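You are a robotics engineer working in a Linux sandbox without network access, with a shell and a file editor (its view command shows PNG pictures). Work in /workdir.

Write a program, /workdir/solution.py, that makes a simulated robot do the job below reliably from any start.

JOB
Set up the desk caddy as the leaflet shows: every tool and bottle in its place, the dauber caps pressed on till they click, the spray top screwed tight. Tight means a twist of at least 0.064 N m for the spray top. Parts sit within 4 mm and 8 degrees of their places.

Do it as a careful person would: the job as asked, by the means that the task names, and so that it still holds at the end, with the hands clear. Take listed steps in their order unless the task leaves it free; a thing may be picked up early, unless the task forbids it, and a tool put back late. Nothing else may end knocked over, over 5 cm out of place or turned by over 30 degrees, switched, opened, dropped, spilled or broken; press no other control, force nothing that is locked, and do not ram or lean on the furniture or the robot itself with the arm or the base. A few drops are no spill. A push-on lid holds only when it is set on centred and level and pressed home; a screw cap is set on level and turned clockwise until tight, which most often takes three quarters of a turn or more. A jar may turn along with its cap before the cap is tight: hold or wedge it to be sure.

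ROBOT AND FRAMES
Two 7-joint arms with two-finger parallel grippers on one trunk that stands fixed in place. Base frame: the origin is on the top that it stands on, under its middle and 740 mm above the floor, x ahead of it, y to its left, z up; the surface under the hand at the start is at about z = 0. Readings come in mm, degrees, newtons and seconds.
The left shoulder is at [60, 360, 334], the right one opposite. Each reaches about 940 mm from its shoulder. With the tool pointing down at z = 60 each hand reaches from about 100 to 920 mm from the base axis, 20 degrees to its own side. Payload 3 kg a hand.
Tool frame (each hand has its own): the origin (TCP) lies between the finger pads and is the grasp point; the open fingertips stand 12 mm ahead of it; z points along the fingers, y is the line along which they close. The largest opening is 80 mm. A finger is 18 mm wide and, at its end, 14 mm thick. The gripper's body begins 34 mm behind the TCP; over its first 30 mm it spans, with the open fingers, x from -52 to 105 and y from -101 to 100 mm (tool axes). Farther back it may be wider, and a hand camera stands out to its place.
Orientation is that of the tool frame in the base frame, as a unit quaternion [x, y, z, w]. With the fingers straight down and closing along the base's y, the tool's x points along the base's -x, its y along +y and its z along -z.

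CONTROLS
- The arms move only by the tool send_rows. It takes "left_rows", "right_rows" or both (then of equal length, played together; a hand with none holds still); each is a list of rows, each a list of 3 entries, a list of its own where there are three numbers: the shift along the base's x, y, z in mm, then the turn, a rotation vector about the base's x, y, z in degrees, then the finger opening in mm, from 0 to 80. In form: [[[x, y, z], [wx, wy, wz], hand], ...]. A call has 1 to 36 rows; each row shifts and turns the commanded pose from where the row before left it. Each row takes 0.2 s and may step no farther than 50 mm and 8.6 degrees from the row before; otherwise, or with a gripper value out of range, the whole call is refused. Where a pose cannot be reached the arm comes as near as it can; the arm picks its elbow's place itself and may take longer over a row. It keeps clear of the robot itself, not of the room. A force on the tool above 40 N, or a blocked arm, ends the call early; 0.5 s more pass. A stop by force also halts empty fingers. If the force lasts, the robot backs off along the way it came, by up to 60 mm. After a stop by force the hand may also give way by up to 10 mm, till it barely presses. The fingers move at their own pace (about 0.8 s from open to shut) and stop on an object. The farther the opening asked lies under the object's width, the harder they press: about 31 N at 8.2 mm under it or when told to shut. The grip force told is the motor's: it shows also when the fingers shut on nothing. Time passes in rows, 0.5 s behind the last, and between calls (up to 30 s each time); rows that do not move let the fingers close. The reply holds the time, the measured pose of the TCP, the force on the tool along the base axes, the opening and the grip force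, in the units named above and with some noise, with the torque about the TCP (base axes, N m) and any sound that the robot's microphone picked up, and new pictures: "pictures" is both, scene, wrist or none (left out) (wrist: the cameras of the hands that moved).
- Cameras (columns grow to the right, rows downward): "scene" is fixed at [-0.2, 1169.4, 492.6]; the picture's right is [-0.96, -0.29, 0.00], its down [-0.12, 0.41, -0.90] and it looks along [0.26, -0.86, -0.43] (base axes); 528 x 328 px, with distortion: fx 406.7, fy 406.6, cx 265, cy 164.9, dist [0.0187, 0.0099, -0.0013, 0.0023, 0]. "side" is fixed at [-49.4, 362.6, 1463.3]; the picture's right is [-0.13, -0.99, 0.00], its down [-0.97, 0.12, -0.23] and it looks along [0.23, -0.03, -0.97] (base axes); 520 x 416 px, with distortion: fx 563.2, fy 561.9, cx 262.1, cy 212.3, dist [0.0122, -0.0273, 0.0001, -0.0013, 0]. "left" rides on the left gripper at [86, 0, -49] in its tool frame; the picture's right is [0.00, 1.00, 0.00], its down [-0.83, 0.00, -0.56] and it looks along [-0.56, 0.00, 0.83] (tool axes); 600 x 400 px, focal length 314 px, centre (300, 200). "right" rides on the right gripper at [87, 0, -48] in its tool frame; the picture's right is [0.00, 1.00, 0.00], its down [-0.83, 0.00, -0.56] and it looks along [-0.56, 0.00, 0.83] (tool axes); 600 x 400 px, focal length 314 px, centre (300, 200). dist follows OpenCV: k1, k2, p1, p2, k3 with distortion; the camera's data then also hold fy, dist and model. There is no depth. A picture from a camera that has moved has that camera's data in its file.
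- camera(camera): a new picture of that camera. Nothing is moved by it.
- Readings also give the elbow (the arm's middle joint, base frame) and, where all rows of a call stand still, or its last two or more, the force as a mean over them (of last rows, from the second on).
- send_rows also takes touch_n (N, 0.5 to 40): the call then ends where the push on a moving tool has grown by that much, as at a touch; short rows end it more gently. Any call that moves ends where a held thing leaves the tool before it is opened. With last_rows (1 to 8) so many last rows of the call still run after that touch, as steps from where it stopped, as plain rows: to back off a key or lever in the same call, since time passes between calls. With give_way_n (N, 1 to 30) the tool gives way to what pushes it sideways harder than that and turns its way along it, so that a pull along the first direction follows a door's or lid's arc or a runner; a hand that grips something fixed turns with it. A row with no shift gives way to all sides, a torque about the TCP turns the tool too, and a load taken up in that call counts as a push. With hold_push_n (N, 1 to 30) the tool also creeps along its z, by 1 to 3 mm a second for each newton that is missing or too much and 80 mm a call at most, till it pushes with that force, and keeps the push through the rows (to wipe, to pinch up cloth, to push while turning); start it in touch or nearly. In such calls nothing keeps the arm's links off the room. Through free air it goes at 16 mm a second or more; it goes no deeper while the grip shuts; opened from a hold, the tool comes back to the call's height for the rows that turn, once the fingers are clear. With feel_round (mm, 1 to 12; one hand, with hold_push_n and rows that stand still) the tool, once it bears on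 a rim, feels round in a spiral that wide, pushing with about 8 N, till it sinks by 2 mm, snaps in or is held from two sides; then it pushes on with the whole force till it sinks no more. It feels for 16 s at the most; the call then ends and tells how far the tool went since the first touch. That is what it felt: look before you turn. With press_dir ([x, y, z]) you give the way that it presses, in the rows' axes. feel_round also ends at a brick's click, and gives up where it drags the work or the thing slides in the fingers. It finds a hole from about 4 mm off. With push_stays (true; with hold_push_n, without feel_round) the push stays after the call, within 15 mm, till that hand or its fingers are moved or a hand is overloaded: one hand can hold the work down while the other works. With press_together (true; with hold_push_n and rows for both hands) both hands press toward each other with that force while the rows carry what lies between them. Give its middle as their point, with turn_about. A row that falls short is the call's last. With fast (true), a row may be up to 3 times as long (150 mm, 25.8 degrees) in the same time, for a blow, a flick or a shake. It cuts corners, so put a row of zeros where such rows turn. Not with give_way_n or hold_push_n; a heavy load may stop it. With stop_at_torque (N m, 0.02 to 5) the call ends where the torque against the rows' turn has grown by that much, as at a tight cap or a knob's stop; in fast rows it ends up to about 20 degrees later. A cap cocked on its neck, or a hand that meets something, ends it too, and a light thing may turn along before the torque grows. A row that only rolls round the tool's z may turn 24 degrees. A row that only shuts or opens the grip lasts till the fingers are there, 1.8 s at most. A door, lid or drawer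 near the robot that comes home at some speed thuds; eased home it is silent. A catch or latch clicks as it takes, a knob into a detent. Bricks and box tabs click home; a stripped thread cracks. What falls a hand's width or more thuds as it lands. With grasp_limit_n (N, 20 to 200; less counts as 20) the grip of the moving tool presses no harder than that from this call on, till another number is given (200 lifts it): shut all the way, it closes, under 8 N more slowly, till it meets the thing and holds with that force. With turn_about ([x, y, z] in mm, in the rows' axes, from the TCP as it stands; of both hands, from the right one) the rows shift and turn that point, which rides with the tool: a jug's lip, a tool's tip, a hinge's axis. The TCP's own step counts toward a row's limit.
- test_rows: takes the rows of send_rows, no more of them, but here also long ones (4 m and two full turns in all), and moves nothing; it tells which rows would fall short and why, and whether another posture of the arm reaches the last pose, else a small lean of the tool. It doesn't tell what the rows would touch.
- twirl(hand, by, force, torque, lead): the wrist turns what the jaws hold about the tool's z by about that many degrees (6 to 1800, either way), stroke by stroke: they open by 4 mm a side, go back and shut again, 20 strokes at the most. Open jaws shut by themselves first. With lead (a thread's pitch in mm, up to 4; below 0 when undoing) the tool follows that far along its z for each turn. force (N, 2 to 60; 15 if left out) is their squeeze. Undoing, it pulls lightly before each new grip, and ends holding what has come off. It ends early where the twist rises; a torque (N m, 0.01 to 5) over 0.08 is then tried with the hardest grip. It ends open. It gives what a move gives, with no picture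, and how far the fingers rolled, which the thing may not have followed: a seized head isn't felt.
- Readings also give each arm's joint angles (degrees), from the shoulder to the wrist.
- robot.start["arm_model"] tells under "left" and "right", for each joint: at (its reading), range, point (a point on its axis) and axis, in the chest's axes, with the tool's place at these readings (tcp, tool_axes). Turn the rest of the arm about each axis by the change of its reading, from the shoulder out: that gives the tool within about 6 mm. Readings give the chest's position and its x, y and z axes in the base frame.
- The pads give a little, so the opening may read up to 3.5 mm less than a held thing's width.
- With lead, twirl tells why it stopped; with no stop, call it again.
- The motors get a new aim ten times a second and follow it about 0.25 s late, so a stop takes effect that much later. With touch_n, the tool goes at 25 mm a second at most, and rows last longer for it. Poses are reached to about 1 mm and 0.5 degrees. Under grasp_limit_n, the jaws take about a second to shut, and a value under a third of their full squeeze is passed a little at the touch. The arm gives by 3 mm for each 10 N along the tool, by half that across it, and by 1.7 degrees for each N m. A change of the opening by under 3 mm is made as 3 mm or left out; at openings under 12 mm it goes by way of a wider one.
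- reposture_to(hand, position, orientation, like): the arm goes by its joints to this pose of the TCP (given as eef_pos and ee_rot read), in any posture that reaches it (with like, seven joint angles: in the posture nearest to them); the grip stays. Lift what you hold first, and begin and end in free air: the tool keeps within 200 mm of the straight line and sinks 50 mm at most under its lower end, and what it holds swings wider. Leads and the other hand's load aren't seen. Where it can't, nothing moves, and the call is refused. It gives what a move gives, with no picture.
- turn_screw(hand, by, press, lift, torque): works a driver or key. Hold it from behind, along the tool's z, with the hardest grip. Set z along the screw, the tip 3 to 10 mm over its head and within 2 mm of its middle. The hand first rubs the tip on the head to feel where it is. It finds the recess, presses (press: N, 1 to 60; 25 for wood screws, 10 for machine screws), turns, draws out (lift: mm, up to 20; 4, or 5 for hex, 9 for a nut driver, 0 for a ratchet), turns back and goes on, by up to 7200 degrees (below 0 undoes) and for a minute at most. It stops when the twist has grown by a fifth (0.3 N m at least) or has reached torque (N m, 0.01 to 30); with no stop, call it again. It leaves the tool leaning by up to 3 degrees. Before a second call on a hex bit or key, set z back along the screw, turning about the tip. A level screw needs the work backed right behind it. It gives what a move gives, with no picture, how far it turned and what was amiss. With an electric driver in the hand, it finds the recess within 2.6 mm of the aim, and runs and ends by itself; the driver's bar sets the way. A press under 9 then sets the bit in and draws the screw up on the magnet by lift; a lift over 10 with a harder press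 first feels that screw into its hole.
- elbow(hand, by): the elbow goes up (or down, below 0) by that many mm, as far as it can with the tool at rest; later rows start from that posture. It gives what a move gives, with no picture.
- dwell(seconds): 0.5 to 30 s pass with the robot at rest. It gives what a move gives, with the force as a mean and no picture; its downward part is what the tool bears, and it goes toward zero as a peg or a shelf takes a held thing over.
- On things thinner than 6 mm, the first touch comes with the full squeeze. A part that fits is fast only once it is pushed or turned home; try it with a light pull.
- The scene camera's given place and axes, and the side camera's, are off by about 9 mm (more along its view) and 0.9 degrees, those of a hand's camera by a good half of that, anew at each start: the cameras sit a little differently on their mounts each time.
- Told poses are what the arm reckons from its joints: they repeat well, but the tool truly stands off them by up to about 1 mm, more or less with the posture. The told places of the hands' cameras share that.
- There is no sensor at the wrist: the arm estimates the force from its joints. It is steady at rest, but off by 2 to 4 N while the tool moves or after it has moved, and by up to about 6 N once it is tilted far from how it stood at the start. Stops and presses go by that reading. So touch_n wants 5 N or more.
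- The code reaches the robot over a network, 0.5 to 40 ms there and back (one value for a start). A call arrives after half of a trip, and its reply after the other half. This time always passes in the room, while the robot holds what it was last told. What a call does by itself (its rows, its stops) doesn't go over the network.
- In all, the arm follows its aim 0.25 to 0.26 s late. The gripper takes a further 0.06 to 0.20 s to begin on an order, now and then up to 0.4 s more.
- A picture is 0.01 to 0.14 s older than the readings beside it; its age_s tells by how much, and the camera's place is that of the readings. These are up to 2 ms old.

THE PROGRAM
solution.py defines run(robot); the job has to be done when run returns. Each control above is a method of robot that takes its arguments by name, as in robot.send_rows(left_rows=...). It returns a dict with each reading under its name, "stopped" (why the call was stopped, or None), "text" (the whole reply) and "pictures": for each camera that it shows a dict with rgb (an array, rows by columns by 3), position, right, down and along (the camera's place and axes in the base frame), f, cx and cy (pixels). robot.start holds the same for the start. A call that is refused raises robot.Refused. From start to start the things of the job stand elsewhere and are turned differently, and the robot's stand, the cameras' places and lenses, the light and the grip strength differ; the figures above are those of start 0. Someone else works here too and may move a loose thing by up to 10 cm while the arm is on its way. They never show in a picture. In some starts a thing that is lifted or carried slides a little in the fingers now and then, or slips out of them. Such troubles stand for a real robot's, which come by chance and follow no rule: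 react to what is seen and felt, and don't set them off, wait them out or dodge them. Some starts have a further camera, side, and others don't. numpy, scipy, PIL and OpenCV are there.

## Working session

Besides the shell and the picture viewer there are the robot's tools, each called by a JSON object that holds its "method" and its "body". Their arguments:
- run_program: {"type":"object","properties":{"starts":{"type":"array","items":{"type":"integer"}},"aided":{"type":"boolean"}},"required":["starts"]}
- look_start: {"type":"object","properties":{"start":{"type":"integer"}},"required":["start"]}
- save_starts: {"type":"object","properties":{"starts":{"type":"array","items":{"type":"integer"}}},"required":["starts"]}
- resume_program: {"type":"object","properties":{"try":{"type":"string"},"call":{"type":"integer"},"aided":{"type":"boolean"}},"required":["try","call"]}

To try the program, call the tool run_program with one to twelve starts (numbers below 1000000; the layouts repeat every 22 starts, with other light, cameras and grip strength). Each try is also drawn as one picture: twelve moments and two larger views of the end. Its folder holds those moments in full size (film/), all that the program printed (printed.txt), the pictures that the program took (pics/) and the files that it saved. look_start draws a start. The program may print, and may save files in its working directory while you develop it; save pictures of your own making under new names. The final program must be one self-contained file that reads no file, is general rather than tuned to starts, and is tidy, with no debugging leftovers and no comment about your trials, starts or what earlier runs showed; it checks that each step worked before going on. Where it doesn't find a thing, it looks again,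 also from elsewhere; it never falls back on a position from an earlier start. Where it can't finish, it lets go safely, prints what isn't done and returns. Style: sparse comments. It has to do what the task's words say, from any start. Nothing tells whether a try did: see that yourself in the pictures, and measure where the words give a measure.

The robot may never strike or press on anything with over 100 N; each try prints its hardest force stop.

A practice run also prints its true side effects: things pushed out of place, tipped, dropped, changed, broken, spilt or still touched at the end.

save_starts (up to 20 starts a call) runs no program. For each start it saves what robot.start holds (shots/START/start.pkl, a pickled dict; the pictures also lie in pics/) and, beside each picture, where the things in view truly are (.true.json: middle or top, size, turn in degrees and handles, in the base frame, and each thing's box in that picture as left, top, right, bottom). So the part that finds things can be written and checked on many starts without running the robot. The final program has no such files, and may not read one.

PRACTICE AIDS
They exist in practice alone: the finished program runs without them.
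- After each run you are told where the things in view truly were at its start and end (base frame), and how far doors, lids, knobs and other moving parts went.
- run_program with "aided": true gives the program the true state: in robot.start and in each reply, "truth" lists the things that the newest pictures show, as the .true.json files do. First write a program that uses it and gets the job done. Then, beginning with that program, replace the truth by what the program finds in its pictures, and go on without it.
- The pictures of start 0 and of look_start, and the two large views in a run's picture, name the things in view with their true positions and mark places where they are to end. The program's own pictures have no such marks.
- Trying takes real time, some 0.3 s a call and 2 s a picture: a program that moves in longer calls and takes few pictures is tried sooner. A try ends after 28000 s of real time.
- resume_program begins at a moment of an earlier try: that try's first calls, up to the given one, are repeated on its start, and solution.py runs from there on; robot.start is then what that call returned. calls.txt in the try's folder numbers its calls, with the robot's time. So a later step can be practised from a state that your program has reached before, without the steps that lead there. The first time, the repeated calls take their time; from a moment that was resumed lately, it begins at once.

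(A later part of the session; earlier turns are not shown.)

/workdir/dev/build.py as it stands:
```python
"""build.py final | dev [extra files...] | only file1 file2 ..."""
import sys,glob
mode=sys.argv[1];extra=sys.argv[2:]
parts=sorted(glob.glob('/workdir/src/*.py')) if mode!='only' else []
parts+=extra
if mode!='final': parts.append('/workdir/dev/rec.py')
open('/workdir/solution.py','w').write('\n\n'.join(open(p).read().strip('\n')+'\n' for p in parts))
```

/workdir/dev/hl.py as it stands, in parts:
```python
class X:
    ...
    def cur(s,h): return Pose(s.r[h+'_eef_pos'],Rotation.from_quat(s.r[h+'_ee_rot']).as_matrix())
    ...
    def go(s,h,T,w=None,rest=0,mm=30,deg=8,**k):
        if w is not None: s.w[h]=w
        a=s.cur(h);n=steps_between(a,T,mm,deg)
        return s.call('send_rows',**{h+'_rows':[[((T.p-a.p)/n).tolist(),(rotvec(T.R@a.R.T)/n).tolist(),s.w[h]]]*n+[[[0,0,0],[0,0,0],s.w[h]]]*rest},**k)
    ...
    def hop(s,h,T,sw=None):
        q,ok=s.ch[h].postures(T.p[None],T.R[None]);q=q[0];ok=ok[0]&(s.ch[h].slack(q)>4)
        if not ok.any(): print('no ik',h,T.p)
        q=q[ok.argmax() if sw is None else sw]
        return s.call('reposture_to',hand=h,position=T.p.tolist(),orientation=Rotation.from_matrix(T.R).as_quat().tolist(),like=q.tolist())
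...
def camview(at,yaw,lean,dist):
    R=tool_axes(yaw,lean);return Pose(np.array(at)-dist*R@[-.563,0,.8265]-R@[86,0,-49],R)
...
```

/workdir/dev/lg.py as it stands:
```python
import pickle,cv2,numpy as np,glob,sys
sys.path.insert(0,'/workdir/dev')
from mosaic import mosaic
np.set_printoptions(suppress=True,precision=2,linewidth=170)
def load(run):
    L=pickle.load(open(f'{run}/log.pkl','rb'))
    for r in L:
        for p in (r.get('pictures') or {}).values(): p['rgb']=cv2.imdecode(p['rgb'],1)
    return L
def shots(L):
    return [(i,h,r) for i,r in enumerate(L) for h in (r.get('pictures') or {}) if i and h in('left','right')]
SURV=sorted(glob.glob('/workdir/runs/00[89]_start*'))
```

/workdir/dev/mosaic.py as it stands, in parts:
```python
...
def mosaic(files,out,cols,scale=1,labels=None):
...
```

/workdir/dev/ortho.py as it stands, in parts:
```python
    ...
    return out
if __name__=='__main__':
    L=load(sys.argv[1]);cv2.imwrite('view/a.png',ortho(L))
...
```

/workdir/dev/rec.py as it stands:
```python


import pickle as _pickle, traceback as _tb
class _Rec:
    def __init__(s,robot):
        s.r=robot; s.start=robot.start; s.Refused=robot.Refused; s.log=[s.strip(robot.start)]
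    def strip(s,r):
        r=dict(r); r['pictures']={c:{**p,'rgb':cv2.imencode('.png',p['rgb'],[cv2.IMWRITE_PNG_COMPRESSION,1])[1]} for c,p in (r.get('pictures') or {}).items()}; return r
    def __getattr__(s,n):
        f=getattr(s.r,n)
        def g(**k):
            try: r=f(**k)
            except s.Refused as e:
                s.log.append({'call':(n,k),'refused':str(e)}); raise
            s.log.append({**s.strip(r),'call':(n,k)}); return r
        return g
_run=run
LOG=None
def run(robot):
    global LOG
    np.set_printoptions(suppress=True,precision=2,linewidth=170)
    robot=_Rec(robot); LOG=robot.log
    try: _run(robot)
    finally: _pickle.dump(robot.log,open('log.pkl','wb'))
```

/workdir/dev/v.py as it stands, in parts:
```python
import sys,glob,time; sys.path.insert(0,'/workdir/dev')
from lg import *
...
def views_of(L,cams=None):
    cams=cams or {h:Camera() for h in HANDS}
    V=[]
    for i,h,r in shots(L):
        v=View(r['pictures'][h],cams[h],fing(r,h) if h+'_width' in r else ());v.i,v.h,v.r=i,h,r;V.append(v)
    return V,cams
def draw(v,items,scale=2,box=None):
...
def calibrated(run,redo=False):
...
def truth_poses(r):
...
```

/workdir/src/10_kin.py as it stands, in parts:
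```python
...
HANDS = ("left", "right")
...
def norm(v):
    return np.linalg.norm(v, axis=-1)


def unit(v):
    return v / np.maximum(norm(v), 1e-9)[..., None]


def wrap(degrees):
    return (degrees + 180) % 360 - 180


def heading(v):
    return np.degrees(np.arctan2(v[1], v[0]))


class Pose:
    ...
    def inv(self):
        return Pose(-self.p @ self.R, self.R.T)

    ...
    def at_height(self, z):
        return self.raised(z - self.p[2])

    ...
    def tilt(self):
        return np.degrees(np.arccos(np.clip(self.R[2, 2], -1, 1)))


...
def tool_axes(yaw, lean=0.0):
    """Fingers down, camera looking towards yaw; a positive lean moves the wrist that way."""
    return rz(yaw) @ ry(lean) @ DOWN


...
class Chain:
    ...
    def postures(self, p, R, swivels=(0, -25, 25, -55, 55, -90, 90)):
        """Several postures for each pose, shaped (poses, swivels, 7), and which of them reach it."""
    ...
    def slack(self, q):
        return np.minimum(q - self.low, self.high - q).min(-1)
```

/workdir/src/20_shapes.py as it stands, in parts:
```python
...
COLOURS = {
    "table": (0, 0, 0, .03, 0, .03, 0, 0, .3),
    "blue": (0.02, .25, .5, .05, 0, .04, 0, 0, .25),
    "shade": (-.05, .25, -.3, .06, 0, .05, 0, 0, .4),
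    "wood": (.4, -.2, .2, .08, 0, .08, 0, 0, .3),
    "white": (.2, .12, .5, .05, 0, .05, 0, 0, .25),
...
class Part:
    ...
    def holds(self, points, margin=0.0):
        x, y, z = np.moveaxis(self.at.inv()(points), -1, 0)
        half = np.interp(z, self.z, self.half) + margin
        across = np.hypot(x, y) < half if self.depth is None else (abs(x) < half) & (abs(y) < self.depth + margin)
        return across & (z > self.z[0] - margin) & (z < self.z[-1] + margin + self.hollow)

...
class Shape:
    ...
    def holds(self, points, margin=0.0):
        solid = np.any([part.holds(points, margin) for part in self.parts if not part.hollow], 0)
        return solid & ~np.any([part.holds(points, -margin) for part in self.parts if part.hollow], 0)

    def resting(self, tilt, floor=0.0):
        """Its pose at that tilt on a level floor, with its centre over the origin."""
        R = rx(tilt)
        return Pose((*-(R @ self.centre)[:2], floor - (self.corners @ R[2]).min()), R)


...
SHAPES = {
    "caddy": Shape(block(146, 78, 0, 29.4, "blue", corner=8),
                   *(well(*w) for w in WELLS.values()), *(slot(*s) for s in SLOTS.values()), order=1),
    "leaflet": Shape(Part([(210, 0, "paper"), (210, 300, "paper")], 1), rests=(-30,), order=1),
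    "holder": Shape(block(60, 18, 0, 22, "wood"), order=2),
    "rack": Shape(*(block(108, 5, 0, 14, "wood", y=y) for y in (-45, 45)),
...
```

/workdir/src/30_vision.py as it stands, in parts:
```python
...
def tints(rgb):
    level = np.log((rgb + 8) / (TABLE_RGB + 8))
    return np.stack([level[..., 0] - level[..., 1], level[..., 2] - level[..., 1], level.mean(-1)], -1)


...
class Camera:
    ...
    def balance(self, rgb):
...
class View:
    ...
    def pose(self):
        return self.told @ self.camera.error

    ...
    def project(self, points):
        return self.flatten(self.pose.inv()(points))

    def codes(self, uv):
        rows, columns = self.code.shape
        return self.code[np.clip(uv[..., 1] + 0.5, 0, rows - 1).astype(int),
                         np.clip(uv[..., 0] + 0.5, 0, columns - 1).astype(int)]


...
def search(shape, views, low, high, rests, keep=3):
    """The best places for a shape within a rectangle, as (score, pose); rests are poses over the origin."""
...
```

View /workdir/view/a.png

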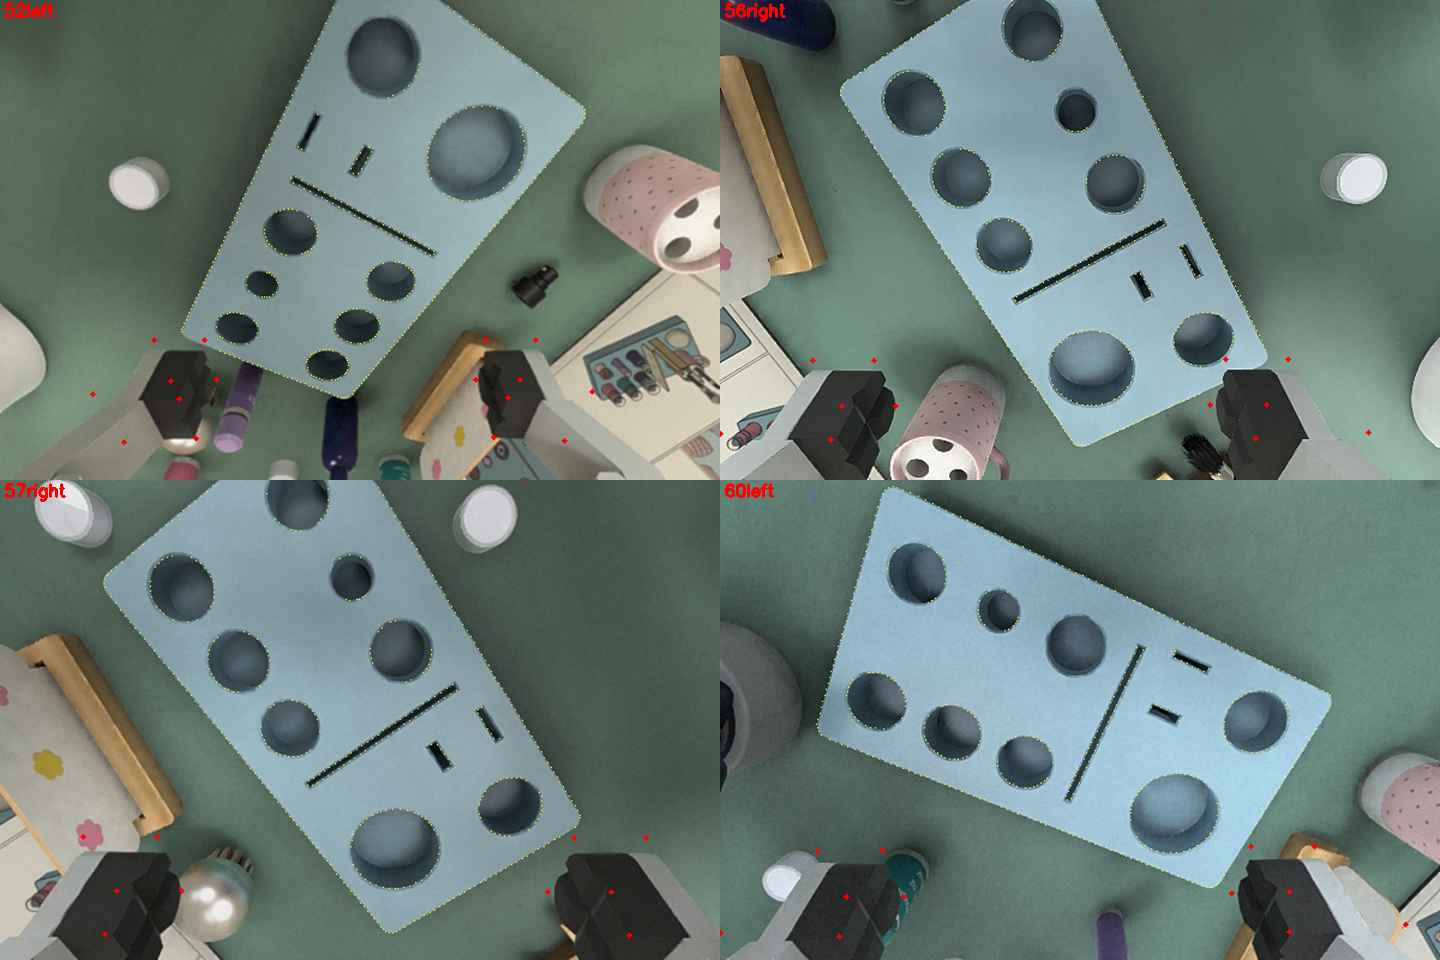

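```bash
cd /workdir; cat > dev/fitcol.py <<'E'
import sys,re; sys.path.insert(0,'/workdir/dev')
from v import *
def gather(v,items,acc,n=400):
    bal=cv2.GaussianBlur(v.camera.balance(v.rgb),(0,0),.7)
    for name,(s,p) in items.items():
        P,N,C=(a[:n] for a in s.skin);e=p.inv()(v.pose.p);ray=unit(e-P)
        ok=(ray*N).sum(1)>.35
        path=P[:,None]+ray[:,None]*np.geomspace(1.5,200,24)[:,None];ok&=~s.holds(path,0).any(1)
        W=p(path)
        for n2,(s2,p2) in items.items():
            if n2!=name and n2 not in('leaflet',) and norm(p2.p-p.p)<150+s2.reach*2: ok&=~s2.holds(p2.inv()(W),.5).any(1)
        uv,d=v.project(p(P));ok&=(v.codes(uv)!=BLIND)&(d>30)
        px=bal[(uv[ok,1]+.5).astype(int),(uv[ok,0]+.5).astype(int)]
        for c in np.unique(C[ok]): acc.setdefault(c,[]).append(tints(px[C[ok]==c]))
    t=tints(bal[::12,::12].reshape(-1,3))[v.code[::12,::12].ravel()!=BLIND]
    acc.setdefault(0,[]).append(t[(norm(t[:,:2])<.11)&(t[:,2]>-1.3)])
def robust(X):
    m=np.median(X,0);S=np.cov(X.T)
    for _ in range(30):
        d=((X-m)@np.linalg.inv(S)*(X-m)).sum(1);w=7/(4+d);m=w@X/w.sum();S=(w[:,None]*(X-m)).T@(X-m)/len(X)
    return m,S
def write(acc):
    src=open('/workdir/src/20_shapes.py').read();names=list(COLOURS)
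    for c,l in sorted(acc.items()):
        X=np.vstack(l)
        if len(X)<100: continue
        m,S=robust(X[::max(1,len(X)//20000)]);S=S*1.3+np.diag([.015,.015,.05])**2
        v=np.r_[m,np.linalg.cholesky(S)[np.tril_indices(3)]]
        t=', '.join(('%.2f'%a if i<3 else '%.3f'%a) for i,a in enumerate(v));print(names[c],len(X),t)
        src=re.sub(r'    "%s": \([^\n]*\),\n'%names[c],'    "%s": (%s),\n'%(names[c],t),src,1)
    open('/workdir/src/20_shapes.py','w').write(src)
if __name__=='__main__':
    acc={}
    for run in SURV:
        L,V,cams,p=calibrated(run);T=truth_poses(L[0]);T['caddy']=p
        if os.path.exists(run+'/found.pkl'): T={n:Pose(*a) for n,a in pickle.load(open(run+'/found.pkl','rb')).items()}
        items={n:(SHAPES[n.rstrip('123')],q) for n,q in T.items()}
        for v in V: gather(v,items,acc)
    write(acc)
E
python dev/fitcol.py
cat > dev/t_search.py <<'E'
import sys; sys.path.insert(0,'/workdir/dev')
from v import *
names=sys.argv[2:] or [n for n in SHAPES if n!='caddy']
runs=SURV if sys.argv[1]=='all' else [SURV[int(i)] for i in sys.argv[1].split(',')]
res={}
for run in runs:
    L,V,cams,p=calibrated(run);T=truth_poses(L[0]);V=[v for v in V if v.pose.p[2]>370];out={'caddy':p}
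    for n in names:
        s=SHAPES[n];t0=time.time()
        fl={'divider':4,'ruler':14,'creaser':14,'glue pen':14,'detail brush':14,'mop brush':8.5}.get(n,0)
        F=search(s,V,(-20,p.p[1]-620),(720,p.p[1]+480),[s.resting(s.rests[0],fl)],keep=5 if n=='cap' else 3)
        if n=='leaflet': F.sort(key=lambda f:-f[0]+abs(f[1].p[1]-p.p[1])/1000)
        q,sup=fit(s,F[0][1],V,(4,4,1,.5,.5,4),slack=3)
        out[n]=q
        if n=='cap':
            for k in(1,2): out['cap%d'%k]=fit(s,F[k][1],V,(4,4,1,.5,.5,4),slack=3)[0]
        c=q(s.centre)
        if n=='cap' and n in T: c=min((out[k](s.centre) for k in('cap','cap1','cap2')),key=lambda c:norm(c-T[n](s.centre)))
        e=norm(c-T[n](s.centre)) if n in T else -1
        other=[f[0] for f in F[3 if n=='cap' else 1:] if norm(f[1](s.centre)-q(s.centre))>30]+[0]
        res.setdefault(n,[]).append((e,F[2 if n=='cap' else 0][0],other[0],sup,time.time()-t0))
    if len(sys.argv)==2: pickle.dump({n:(q.p,q.R) for n,q in out.items()},open(run+'/found.pkl','wb'))
for n,r in res.items():
    r=np.array(r);print('%-14s'%n,'err',' '.join('%.1f'%a for a in r[:,0]),'| sc',' '.join('%.0f/%.0f'%(100*a,100*b) for a,b in r[:,1:3]),'| sup %.2f t %.1f'%(r[:,3].min(),r[:,4].mean()))
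E
time python dev/t_search.py all
```

```text
table 219256 0.00, 0.00, -0.03, 0.026, 0.008, 0.019, 0.018, 0.038, 0.148
blue 17961 0.02, 0.16, 0.44, 0.023, 0.001, 0.022, 0.036, 0.020, 0.140
shade 6597 -0.02, 0.19, -0.21, 0.057, -0.016, 0.022, 0.282, -0.048, 0.250
white 41112 0.19, 0.07, 0.50, 0.040, -0.017, 0.065, 0.050, 0.080, 0.223
black 19572 0.16, 0.05, -1.03, 0.090, 0.019, 0.052, -0.048, 0.043, 0.405
teal 6390 -0.53, 0.06, -0.54, 0.250, 0.001, 0.032, 0.173, 0.100, 0.187
pink 5254 0.66, 0.22, -0.18, 0.085, 0.033, 0.030, -0.002, 0.111, 0.191
navy 9689 0.06, 0.72, -1.08, 0.124, 0.056, 0.220, 0.232, -0.147, 0.225
lilac 9599 0.32, 0.36, -0.06, 0.047, 0.062, 0.059, -0.054, -0.249, 0.335
slate 4668 0.16, 0.30, -0.33, 0.058, 0.011, 0.024, 0.009, 0.055, 0.141
red 4819 0.54, 0.09, 0.08, 0.237, 0.018, 0.025, -0.183, 0.105, 0.203
pale 3836 0.25, 0.04, -0.05, 0.042, 0.004, 0.025, 0.064, 0.093, 0.208
rose 3889 0.23, 0.05, 0.05, 0.168, 0.044, 0.026, 0.130, 0.098, 0.214
steel 18020 0.19, 0.01, 0.04, 0.075, 0.008, 0.055, 0.148, 0.188, 0.284
cream 22591 0.25, -0.17, 0.42, 0.056, -0.039, 0.038, -0.024, 0.017, 0.160
mint 11387 -0.21, -0.05, 0.12, 0.085, 0.022, 0.026, 0.065, 0.109, 0.156
denim 10747 0.08, 0.27, -0.16, 0.046, -0.023, 0.047, -0.005, 0.039, 0.188
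card 9924 0.24, 0.01, 0.32, 0.058, -0.074, 0.053, -0.046, 0.053, 0.183
frost 5362 0.14, 0.08, 0.10, 0.035, 0.020, 0.020, 0.105, 0.044, 0.128
leaflet        err -1.0 -1.0 -1.0 -1.0 -1.0 -1.0 -1.0 -1.0 -1.0 -1.0 -1.0 -1.0 | sc 63/35 60/40 64/55 66/49 63/50 52/60 67/57 53/24 62/38 66/24 48/48 65/52 | sup 0.20 t 1.1
holder         err -1.0 -1.0 -1.0 -1.0 -1.0 -1.0 -1.0 -1.0 -1.0 -1.0 -1.0 -1.0 | sc 66/59 63/56 61/58 63/57 60/60 62/56 67/61 64/62 61/56 64/50 66/64 63/48 | sup 0.31 t 0.6
rack           err -1.0 -1.0 -1.0 -1.0 -1.0 -1.0 -1.0 -1.0 -1.0 -1.0 -1.0 -1.0 | sc 50/33 47/34 47/44 49/38 49/36 42/33 47/38 46/46 48/47 48/35 49/44 46/34 | sup 0.36 t 0.5
divider        err 502.9 577.8 572.7 639.7 565.0 207.9 146.5 261.6 560.7 573.3 562.5 217.5 | sc 56/45 58/52 62/59 63/47 59/56 61/52 67/60 56/48 64/55 59/57 62/51 58/48 | sup 0.36 t 0.4
black dauber   err 1.6 0.9 1.1 1.3 0.9 0.9 1.7 0.6 1.2 1.0 1.3 0.5 | sc 57/21 53/35 55/33 56/35 47/32 60/26 59/25 61/32 62/23 51/21 58/27 51/32 | sup 0.78 t 0.3
teal dauber    err 1.2 1.0 1.3 1.2 1.0 1.2 477.9 1.2 0.7 1.0 1.0 0.8 | sc 56/8 53/10 56/9 56/11 57/10 56/12 16/9 56/7 61/10 49/11 61/13 56/15 | sup 0.37 t 0.3
pink dauber    err 1.9 1.5 1.4 1.0 0.5 1.9 2.3 1.3 1.1 0.5 0.5 1.0 | sc 62/3 62/6 57/6 59/4 61/2 60/3 56/5 66/2 63/5 64/2 63/9 61/22 | sup 0.71 t 0.3
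cap            err 1.1 1.6 1.9 1.5 1.6 1.2 1.8 1.4 2.1 1.1 1.5 1.5 | sc 74/67 81/69 82/67 67/64 67/66 76/61 67/66 79/66 77/63 67/66 74/63 79/68 | sup 0.81 t 0.4
spritz bottle  err 2.3 0.7 1.9 1.0 2.0 3.0 2.8 2.4 1.6 1.9 2.7 2.3 | sc 58/0 50/6 55/0 54/0 55/0 55/0 53/0 46/9 49/10 51/0 54/10 53/9 | sup 0.60 t 0.2
mister         err 1.2 1.2 0.6 2.6 2.1 270.3 336.9 1.5 1.7 1.5 0.9 2.7 | sc 74/24 76/15 68/20 73/29 74/29 26/25 24/21 69/23 73/23 73/21 81/20 72/26 | sup 0.25 t 0.2
scrubber       err 289.9 2.4 2.0 1.9 1.4 2.6 2.4 581.6 1.5 2.4 1.7 1.8 | sc 50/46 60/42 63/47 61/44 63/46 61/48 55/41 47/47 68/49 61/45 59/49 57/52 | sup 0.34 t 0.2
spray top      err -1.0 -1.0 -1.0 -1.0 -1.0 -1.0 -1.0 -1.0 -1.0 -1.0 -1.0 -1.0 | sc 52/45 53/47 55/48 61/47 51/0 52/0 57/51 51/49 62/43 52/47 59/54 62/46 | sup 0.36 t 0.6
dome brush     err 3.6 1.3 1.1 0.9 1.5 0.6 1.7 1.4 1.1 169.2 0.4 1.0 | sc 54/49 59/49 58/50 53/47 56/47 56/49 50/46 63/54 54/51 51/50 57/51 60/50 | sup 0.42 t 0.2
cup            err 714.6 399.8 708.6 412.0 704.7 191.5 103.9 12.7 871.7 13.0 14.1 185.6 | sc 32/30 29/28 33/32 29/27 33/31 34/30 35/29 40/35 33/30 39/31 42/31 29/29 | sup 0.20 t 0.6
glue pen       err 0.5 2.1 1.7 1.4 1.6 1.5 1.4 1.7 2.3 5.4 1.2 1.0 | sc 84/29 83/0 85/0 84/29 84/29 83/29 84/0 80/30 82/29 85/0 83/0 83/28 | sup 0.78 t 1.5
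detail brush   err 3.9 2.2 1.2 2.2 2.0 2.9 3.5 1.4 2.0 3.3 2.4 3.6 | sc 77/66 78/65 78/67 77/0 75/54 78/66 77/0 77/65 77/66 77/64 78/65 75/62 | sup 0.75 t 1.7
mop brush      err 2.4 1.9 0.9 2.5 1.5 13.5 2.7 1.3 2.4 1.9 1.6 2.9 | sc 61/38 65/44 61/35 60/26 61/0 45/44 65/23 68/0 66/43 65/0 67/0 48/42 | sup 0.43 t 1.3
ruler          err 0.9 0.4 0.9 0.8 0.5 1.0 0.7 13.5 1.2 1.0 1.1 1.2 | sc 85/0 80/0 87/0 86/0 82/0 83/0 86/0 57/0 72/0 85/0 80/0 81/73 | sup 0.84 t 1.5
creaser        err 1.5 359.2 1.3 1.5 23.1 2.4 2.1 0.8 1.9 245.3 1.6 336.1 | sc 83/64 69/65 85/0 84/68 78/67 83/0 81/70 82/0 84/0 66/62 83/72 68/0 | sup 0.70 t 1.4/workdir/dev/fitcol.py:30: DeprecationWarning: 'count' is passed as positional argument
  src=re.sub(r'    "%s": \([^\n]*\),\n'%names[c],'    "%s": (%s),\n'%(names[c],t),src,1)

real	2m46.786s
user	2m46.189s
sys	0m0.160s
```

```bash
cd /workdir; cat > dev/exp_meas.py <<'E'
def run(robot):
    x=X(robot);T={t['name']:np.array(t['centre']) for t in robot.start['truth']}
    park={'left':Pose([200,760,380],tool_axes(70)),'right':Pose([200,-760,380],tool_axes(-70))}
    for h in HANDS: x.go(h,x.cur(h).at_height(380))
    for h in HANDS: x.hop(h,park[h])
    def look(h,at,yaw,lean,dist):
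        P=camview(at,yaw,lean,dist)
        q,ok=x.ch[h].postures(np.array([P.p,P.at_height(330).p]),np.array([P.R,P.R]))
        good=ok.all(0)&(x.ch[h].slack(q)>6).all(0)
        if not good.any(): return False
        try: x.hop(h,P.at_height(330),int(good.argmax()))
        except robot.Refused: return False
        x.go(h,P,mm=45,rest=3,pictures='wrist',touch_n=None) if 0 else x.go(h,P,mm=45,rest=3,pictures='wrist')
        x.go(h,P.at_height(330),mm=45);return True
    T['top']=np.array([335,-180,10.])
    jobs={'left':[('desk caddy',(0,70,15),190),('desk caddy',(0,-70,15),190),('spotted cup',(0,0,0),190),('glue pen',(0,0,0),200),('mop brush',(0,0,0),170),('detail brush',(0,0,0),170)],
          'right':[('caddy divider',(0,0,0),200),('dome brush',(0,0,0),170),('pink dauber',(0,0,0),180),('spritz bottle',(0,0,0),180),('mini mister',(0,0,0),180),('stamp scrubber',(0,0,0),190),('top',(0,0,0),170),('desk caddy',(0,0,15),200)]}
    for h in HANDS:
        for name,off,d in jobs[h]:
            at=T[name]+off;b=heading(at[:2]-x.ch[h].shoulder[:2])
            for yaw,lean in((b,28),(b-50,0),(b+50,0),(b,-25),(b+70,-22),(b-70,-22)):
                dist=max(d,(175-at[2])/np.cos(np.radians(34-lean)))
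                if abs(wrap(yaw))<100 and camview(at,yaw,lean,dist).p[0]<(500 if at[1]>-150 else 520): look(h,at,yaw,lean,dist)
        x.hop(h,park[h])
E
python dev/build.py only src/10_kin.py dev/hl.py dev/exp_meas.py; python -c "import runpy;runpy.run_path('solution.py')"
```

```text
(no output)
```

{"method": "run_program", "body": {"starts": [56], "aided": true}}

```text
start 56: the program ran to its end; ended at 223 s after 105 calls; force stops 0; side effects: none; picture: runs/026_start56/film.png
truly, at the start (base frame, mm): desk caddy middle [299.0, 87.0, 15.0], turned -89.0 degrees; spotted cup middle [433.0, 180.0, 39.0], turned -72.0 degrees; dome brush middle [559.0, -195.0, 28.0], turned 40.0 degrees; caddy divider middle [466.0, -48.0, 44.0], turned -109.0 degrees; pocket ruler middle [320.0, 372.0, 16.0], turned -165.0 degrees; paper creaser middle [403.0, 404.0, 17.0], turned -165.0 degrees; black dauber middle [460.0, -248.0, 39.0], turned -45.0 degrees; teal dauber middle [112.0, -99.0, 39.0], turned 107.0 degrees; pink dauber middle [205.0, -235.0, 39.0], turned 154.0 degrees; spritz bottle middle [381.0, -109.0, 40.0], turned -45.0 degrees; mini mister middle [318.0, -98.0, 41.0], turned 46.0 degrees; stamp scrubber middle [83.0, -38.0, 31.0], turned 33.0 degrees; mop brush middle [279.0, 354.0, 20.0], turned -165.0 degrees; glue pen middle [361.0, 397.0, 20.0], turned -165.0 degrees; detail brush middle [449.0, 408.0, 19.0], turned -165.0 degrees; dauber cap middle [122.0, -167.0, 10.0], turned 93.0 degrees
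truly, at the end (base frame, mm): desk caddy middle [299.0, 87.0, 15.0], turned -89.0 degrees; spotted cup middle [433.0, 180.0, 39.0], turned -72.0 degrees; dome brush middle [559.0, -195.0, 28.0], turned 40.0 degrees; caddy divider middle [466.0, -48.0, 44.0], turned -109.0 degrees; pocket ruler middle [320.0, 372.0, 16.0], turned -165.0 degrees; paper creaser middle [403.0, 404.0, 17.0], turned -165.0 degrees; black dauber middle [460.0, -248.0, 39.0], turned -45.0 degrees; teal dauber middle [112.0, -99.0, 39.0], turned 107.0 degrees; pink dauber middle [205.0, -235.0, 39.0], turned 154.0 degrees; spritz bottle middle [381.0, -109.0, 40.0], turned -45.0 degrees; mini mister middle [318.0, -98.0, 41.0], turned 46.0 degrees; stamp scrubber middle [83.0, -38.0, 31.0], turned 33.0 degrees; mop brush middle [279.0, 354.0, 20.0], turned -165.0 degrees; glue pen middle [361.0, 397.0, 20.0], turned -165.0 degrees; detail brush middle [449.0, 408.0, 19.0], turned -165.0 degrees; dauber cap middle [122.0, -167.0, 10.0], turned 93.0 degrees
```

```bash
cd /workdir; cp runs/009_start56/cal.pkl runs/026_start56/; cat > dev/t_shape.py <<'E'
import sys; sys.path.insert(0,'/workdir/dev')
from v import *
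def setup():
    L,V,cams,p=calibrated('/workdir/runs/026_start56');L0=load('/workdir/runs/009_start56');V0,_=views_of(L0,cams)
    T=truth_poses(L[0]);T['caddy']=p
    T['cup']=T['cup']@Pose((13,0,0))
    s=SHAPES['spray top'];T['spray top']=search(s,V,(300,-220),(370,-140),[s.resting(s.rests[0])])[0][1]
    T['holder']=T['divider'].at_height(0)
    s=SHAPES['rack'];T['rack']=search(s,V0,(300,300),(420,450),[s.resting(0)])[0][1]
    s=SHAPES['leaflet'];T['leaflet']=search(s,V0,(500,0),(720,250),[s.resting(s.rests[0])])[0][1]
    return V,V0,T
def near(V,s,p,n):
    c=p(s.centre);d=[norm(v.pose.p-c)*(1+norm(v.project(c)[0]-v.middle)/200)+1e4*(v.codes(v.project(c)[0])==BLIND) for v in V];return [V[i] for i in np.argsort(d)[:n]]
if __name__=='__main__':
    V,V0,T=setup();ims=[];lab=[];n=int(sys.argv[1]);box=int(sys.argv[2])
    for name in sys.argv[3:]:
        s=SHAPES[name];W=near(V,s,T[name],10)
        p,sup=fit(s,T[name],W,(3,3,.4 if T[name].tilt()<1 else 2,.1+(T[name].tilt()>1)*2,.1+(T[name].tilt()>1)*2,3),slack=3);print(name,p.p,p.tilt().round(1),sup)
        W=sorted(W[:max(6,n)],key=lambda v:v.pose.R[2,2])
        for k in np.linspace(0,len(W)-1,n).round().astype(int):
            v=W[k];sc=min(8,box*.8/(np.ptp(v.project(p(s.corners))[0],axis=0).max()));ims.append(draw(v,[(s,p)],sc,box));lab.append('%.1f'%(sc*v.f/v.project(p(s.centre))[1]))
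    mosaic(ims,'view/a.png',1500//box,1,lab)
E
python dev/t_shape.py 4 370 "pink dauber" "spritz bottle" mister scrubber
```

```text
pink dauber [ 205.06 -234.07    0.26] 0.0 0.7934782608695652
spritz bottle [ 381.37 -107.89    0.71] 0.0 0.6217008797653959
mister [317.96 -97.18  -0.21] 0.0 0.7677053824362606
scrubber [ 83.1  -37.28   0.21] 0.0 0.7992957746478874
```

View /workdir/view/a.png

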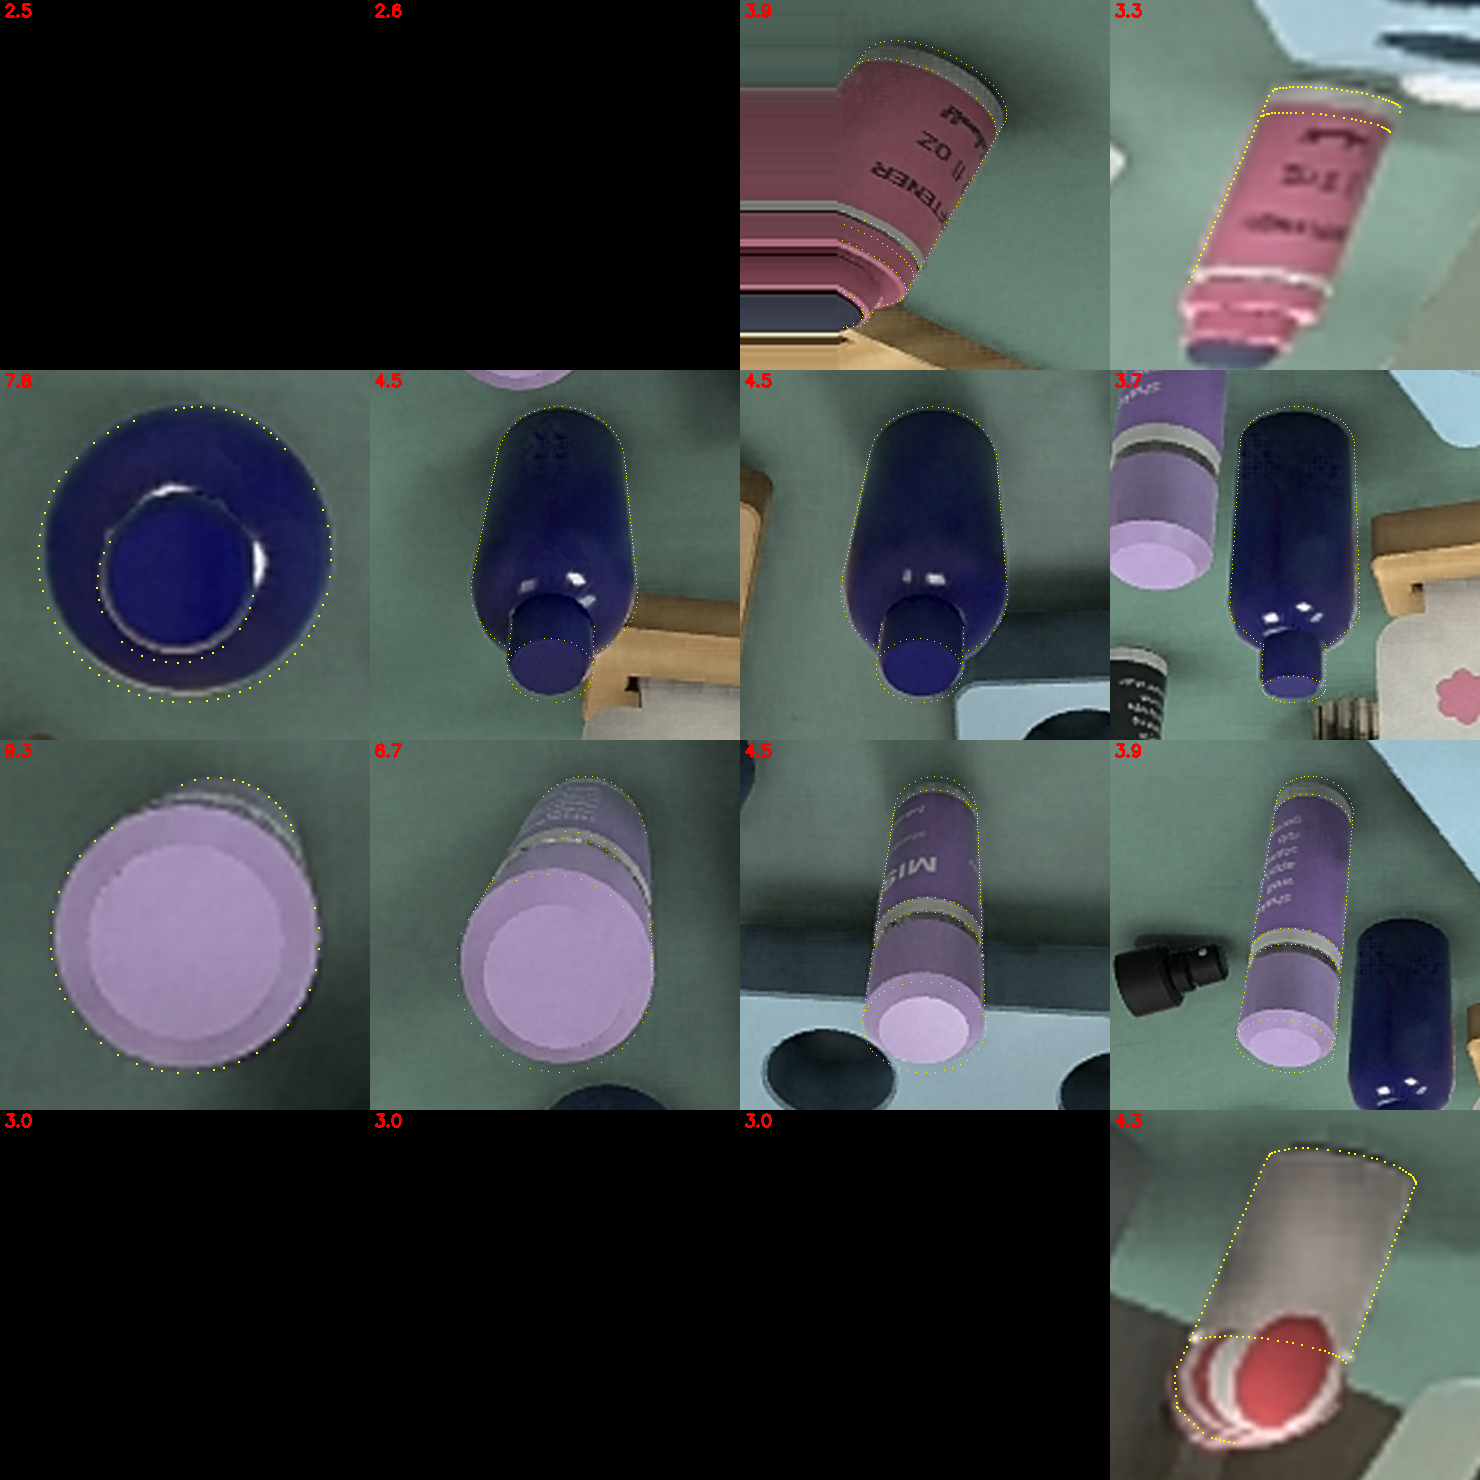

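```bash
cd /workdir; python - <<'E'
s=open('dev/exp_meas.py').read()
a=s.index("    jobs=");b=s.index("    for h in HANDS:\n        for name")
s=s[:a]+"""    jobs={'left':[('spotted cup',(0,0,0),190),('caddy divider',(0,0,0),200),('paper creaser',(0,0,0),180),('pocket ruler',(0,0,0),180)],
          'right':[('teal dauber',(0,0,0),180),('stamp scrubber',(0,0,0),170),('dauber cap',(0,0,0),160),('mini mister',(0,0,0),180),('black dauber',(0,0,0),180)]}
"""+s[b:].replace("(500 if at[1]>-150 else 520)","(520 if at[1]>-120 else 650)")
open('dev/exp_meas.py','w').write(s)
E
python dev/build.py only src/10_kin.py dev/hl.py dev/exp_meas.py; python -c "import runpy;runpy.run_path('solution.py')"; python dev/t_shape.py 4 370 "dome brush" "spray top" cup divider
```

```text
dome brush [ 559.99 -196.03   -0.16] 0.0 0.5274725274725275
spray top [ 332.   -190.69   15.64] 104.9 0.6427898209236569
cup [437.18 168.23  -0.19] 0.0 0.50903342366757
divider [465.29 -48.01   4.29] 0.1 0.6206654991243432
```

{"method": "run_program", "body": {"starts": [46], "aided": true}}

```text
start 46: the program ran to its end; ended at 208 s after 93 calls; force stops 1, the hardest at 40 N; side effects: none; picture: runs/027_start46/film.png
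truly, at the start (base frame, mm): desk caddy middle [308.0, 130.0, 15.0], turned -90.0 degrees; spotted cup middle [477.0, 229.0, 39.0], turned -61.0 degrees; dome brush middle [98.0, -17.0, 28.0], turned -123.0 degrees; caddy divider middle [458.0, 20.0, 44.0], turned -82.0 degrees; pocket ruler middle [293.0, 466.0, 16.0], turned 155.0 degrees; paper creaser middle [376.0, 438.0, 17.0], turned 155.0 degrees; black dauber middle [217.0, -103.0, 39.0], turned -46.0 degrees; teal dauber middle [452.0, -178.0, 39.0], turned -15.0 degrees; pink dauber middle [158.0, -239.0, 39.0], turned 130.0 degrees; spritz bottle middle [52.0, -155.0, 40.0], turned 114.0 degrees; mini mister middle [449.0, -84.0, 41.0], turned 50.0 degrees; stamp scrubber middle [595.0, -186.0, 31.0], turned 40.0 degrees; mop brush middle [249.0, 479.0, 20.0], turned 155.0 degrees; glue pen middle [339.0, 460.0, 20.0], turned 155.0 degrees; detail brush middle [414.0, 412.0, 19.0], turned 155.0 degrees; dauber cap middle [393.0, -126.0, 10.0], turned -35.0 degrees
truly, at the end (base frame, mm): desk caddy middle [308.0, 130.0, 15.0], turned -90.0 degrees; spotted cup middle [477.0, 229.0, 39.0], turned -61.0 degrees; dome brush middle [98.0, -17.0, 28.0], turned -123.0 degrees; caddy divider middle [458.0, 20.0, 44.0], turned -82.0 degrees; pocket ruler middle [293.0, 466.0, 16.0], turned 155.0 degrees; paper creaser middle [376.0, 438.0, 17.0], turned 155.0 degrees; black dauber middle [217.0, -103.0, 39.0], turned -46.0 degrees; teal dauber middle [452.0, -178.0, 39.0], turned -15.0 degrees; pink dauber middle [158.0, -239.0, 39.0], turned 130.0 degrees; spritz bottle middle [52.0, -155.0, 40.0], turned 114.0 degrees; mini mister middle [449.0, -84.0, 41.0], turned 50.0 degrees; stamp scrubber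 middle [595.0, -186.0, 31.0], turned 40.0 degrees; mop brush middle [249.0, 479.0, 20.0], turned 155.0 degrees; glue pen middle [339.0, 460.0, 20.0], turned 155.0 degrees; detail brush middle [414.0, 412.0, 19.0], turned 155.0 degrees; dauber cap middle [393.0, -126.0, 10.0], turned -35.0 degrees
```

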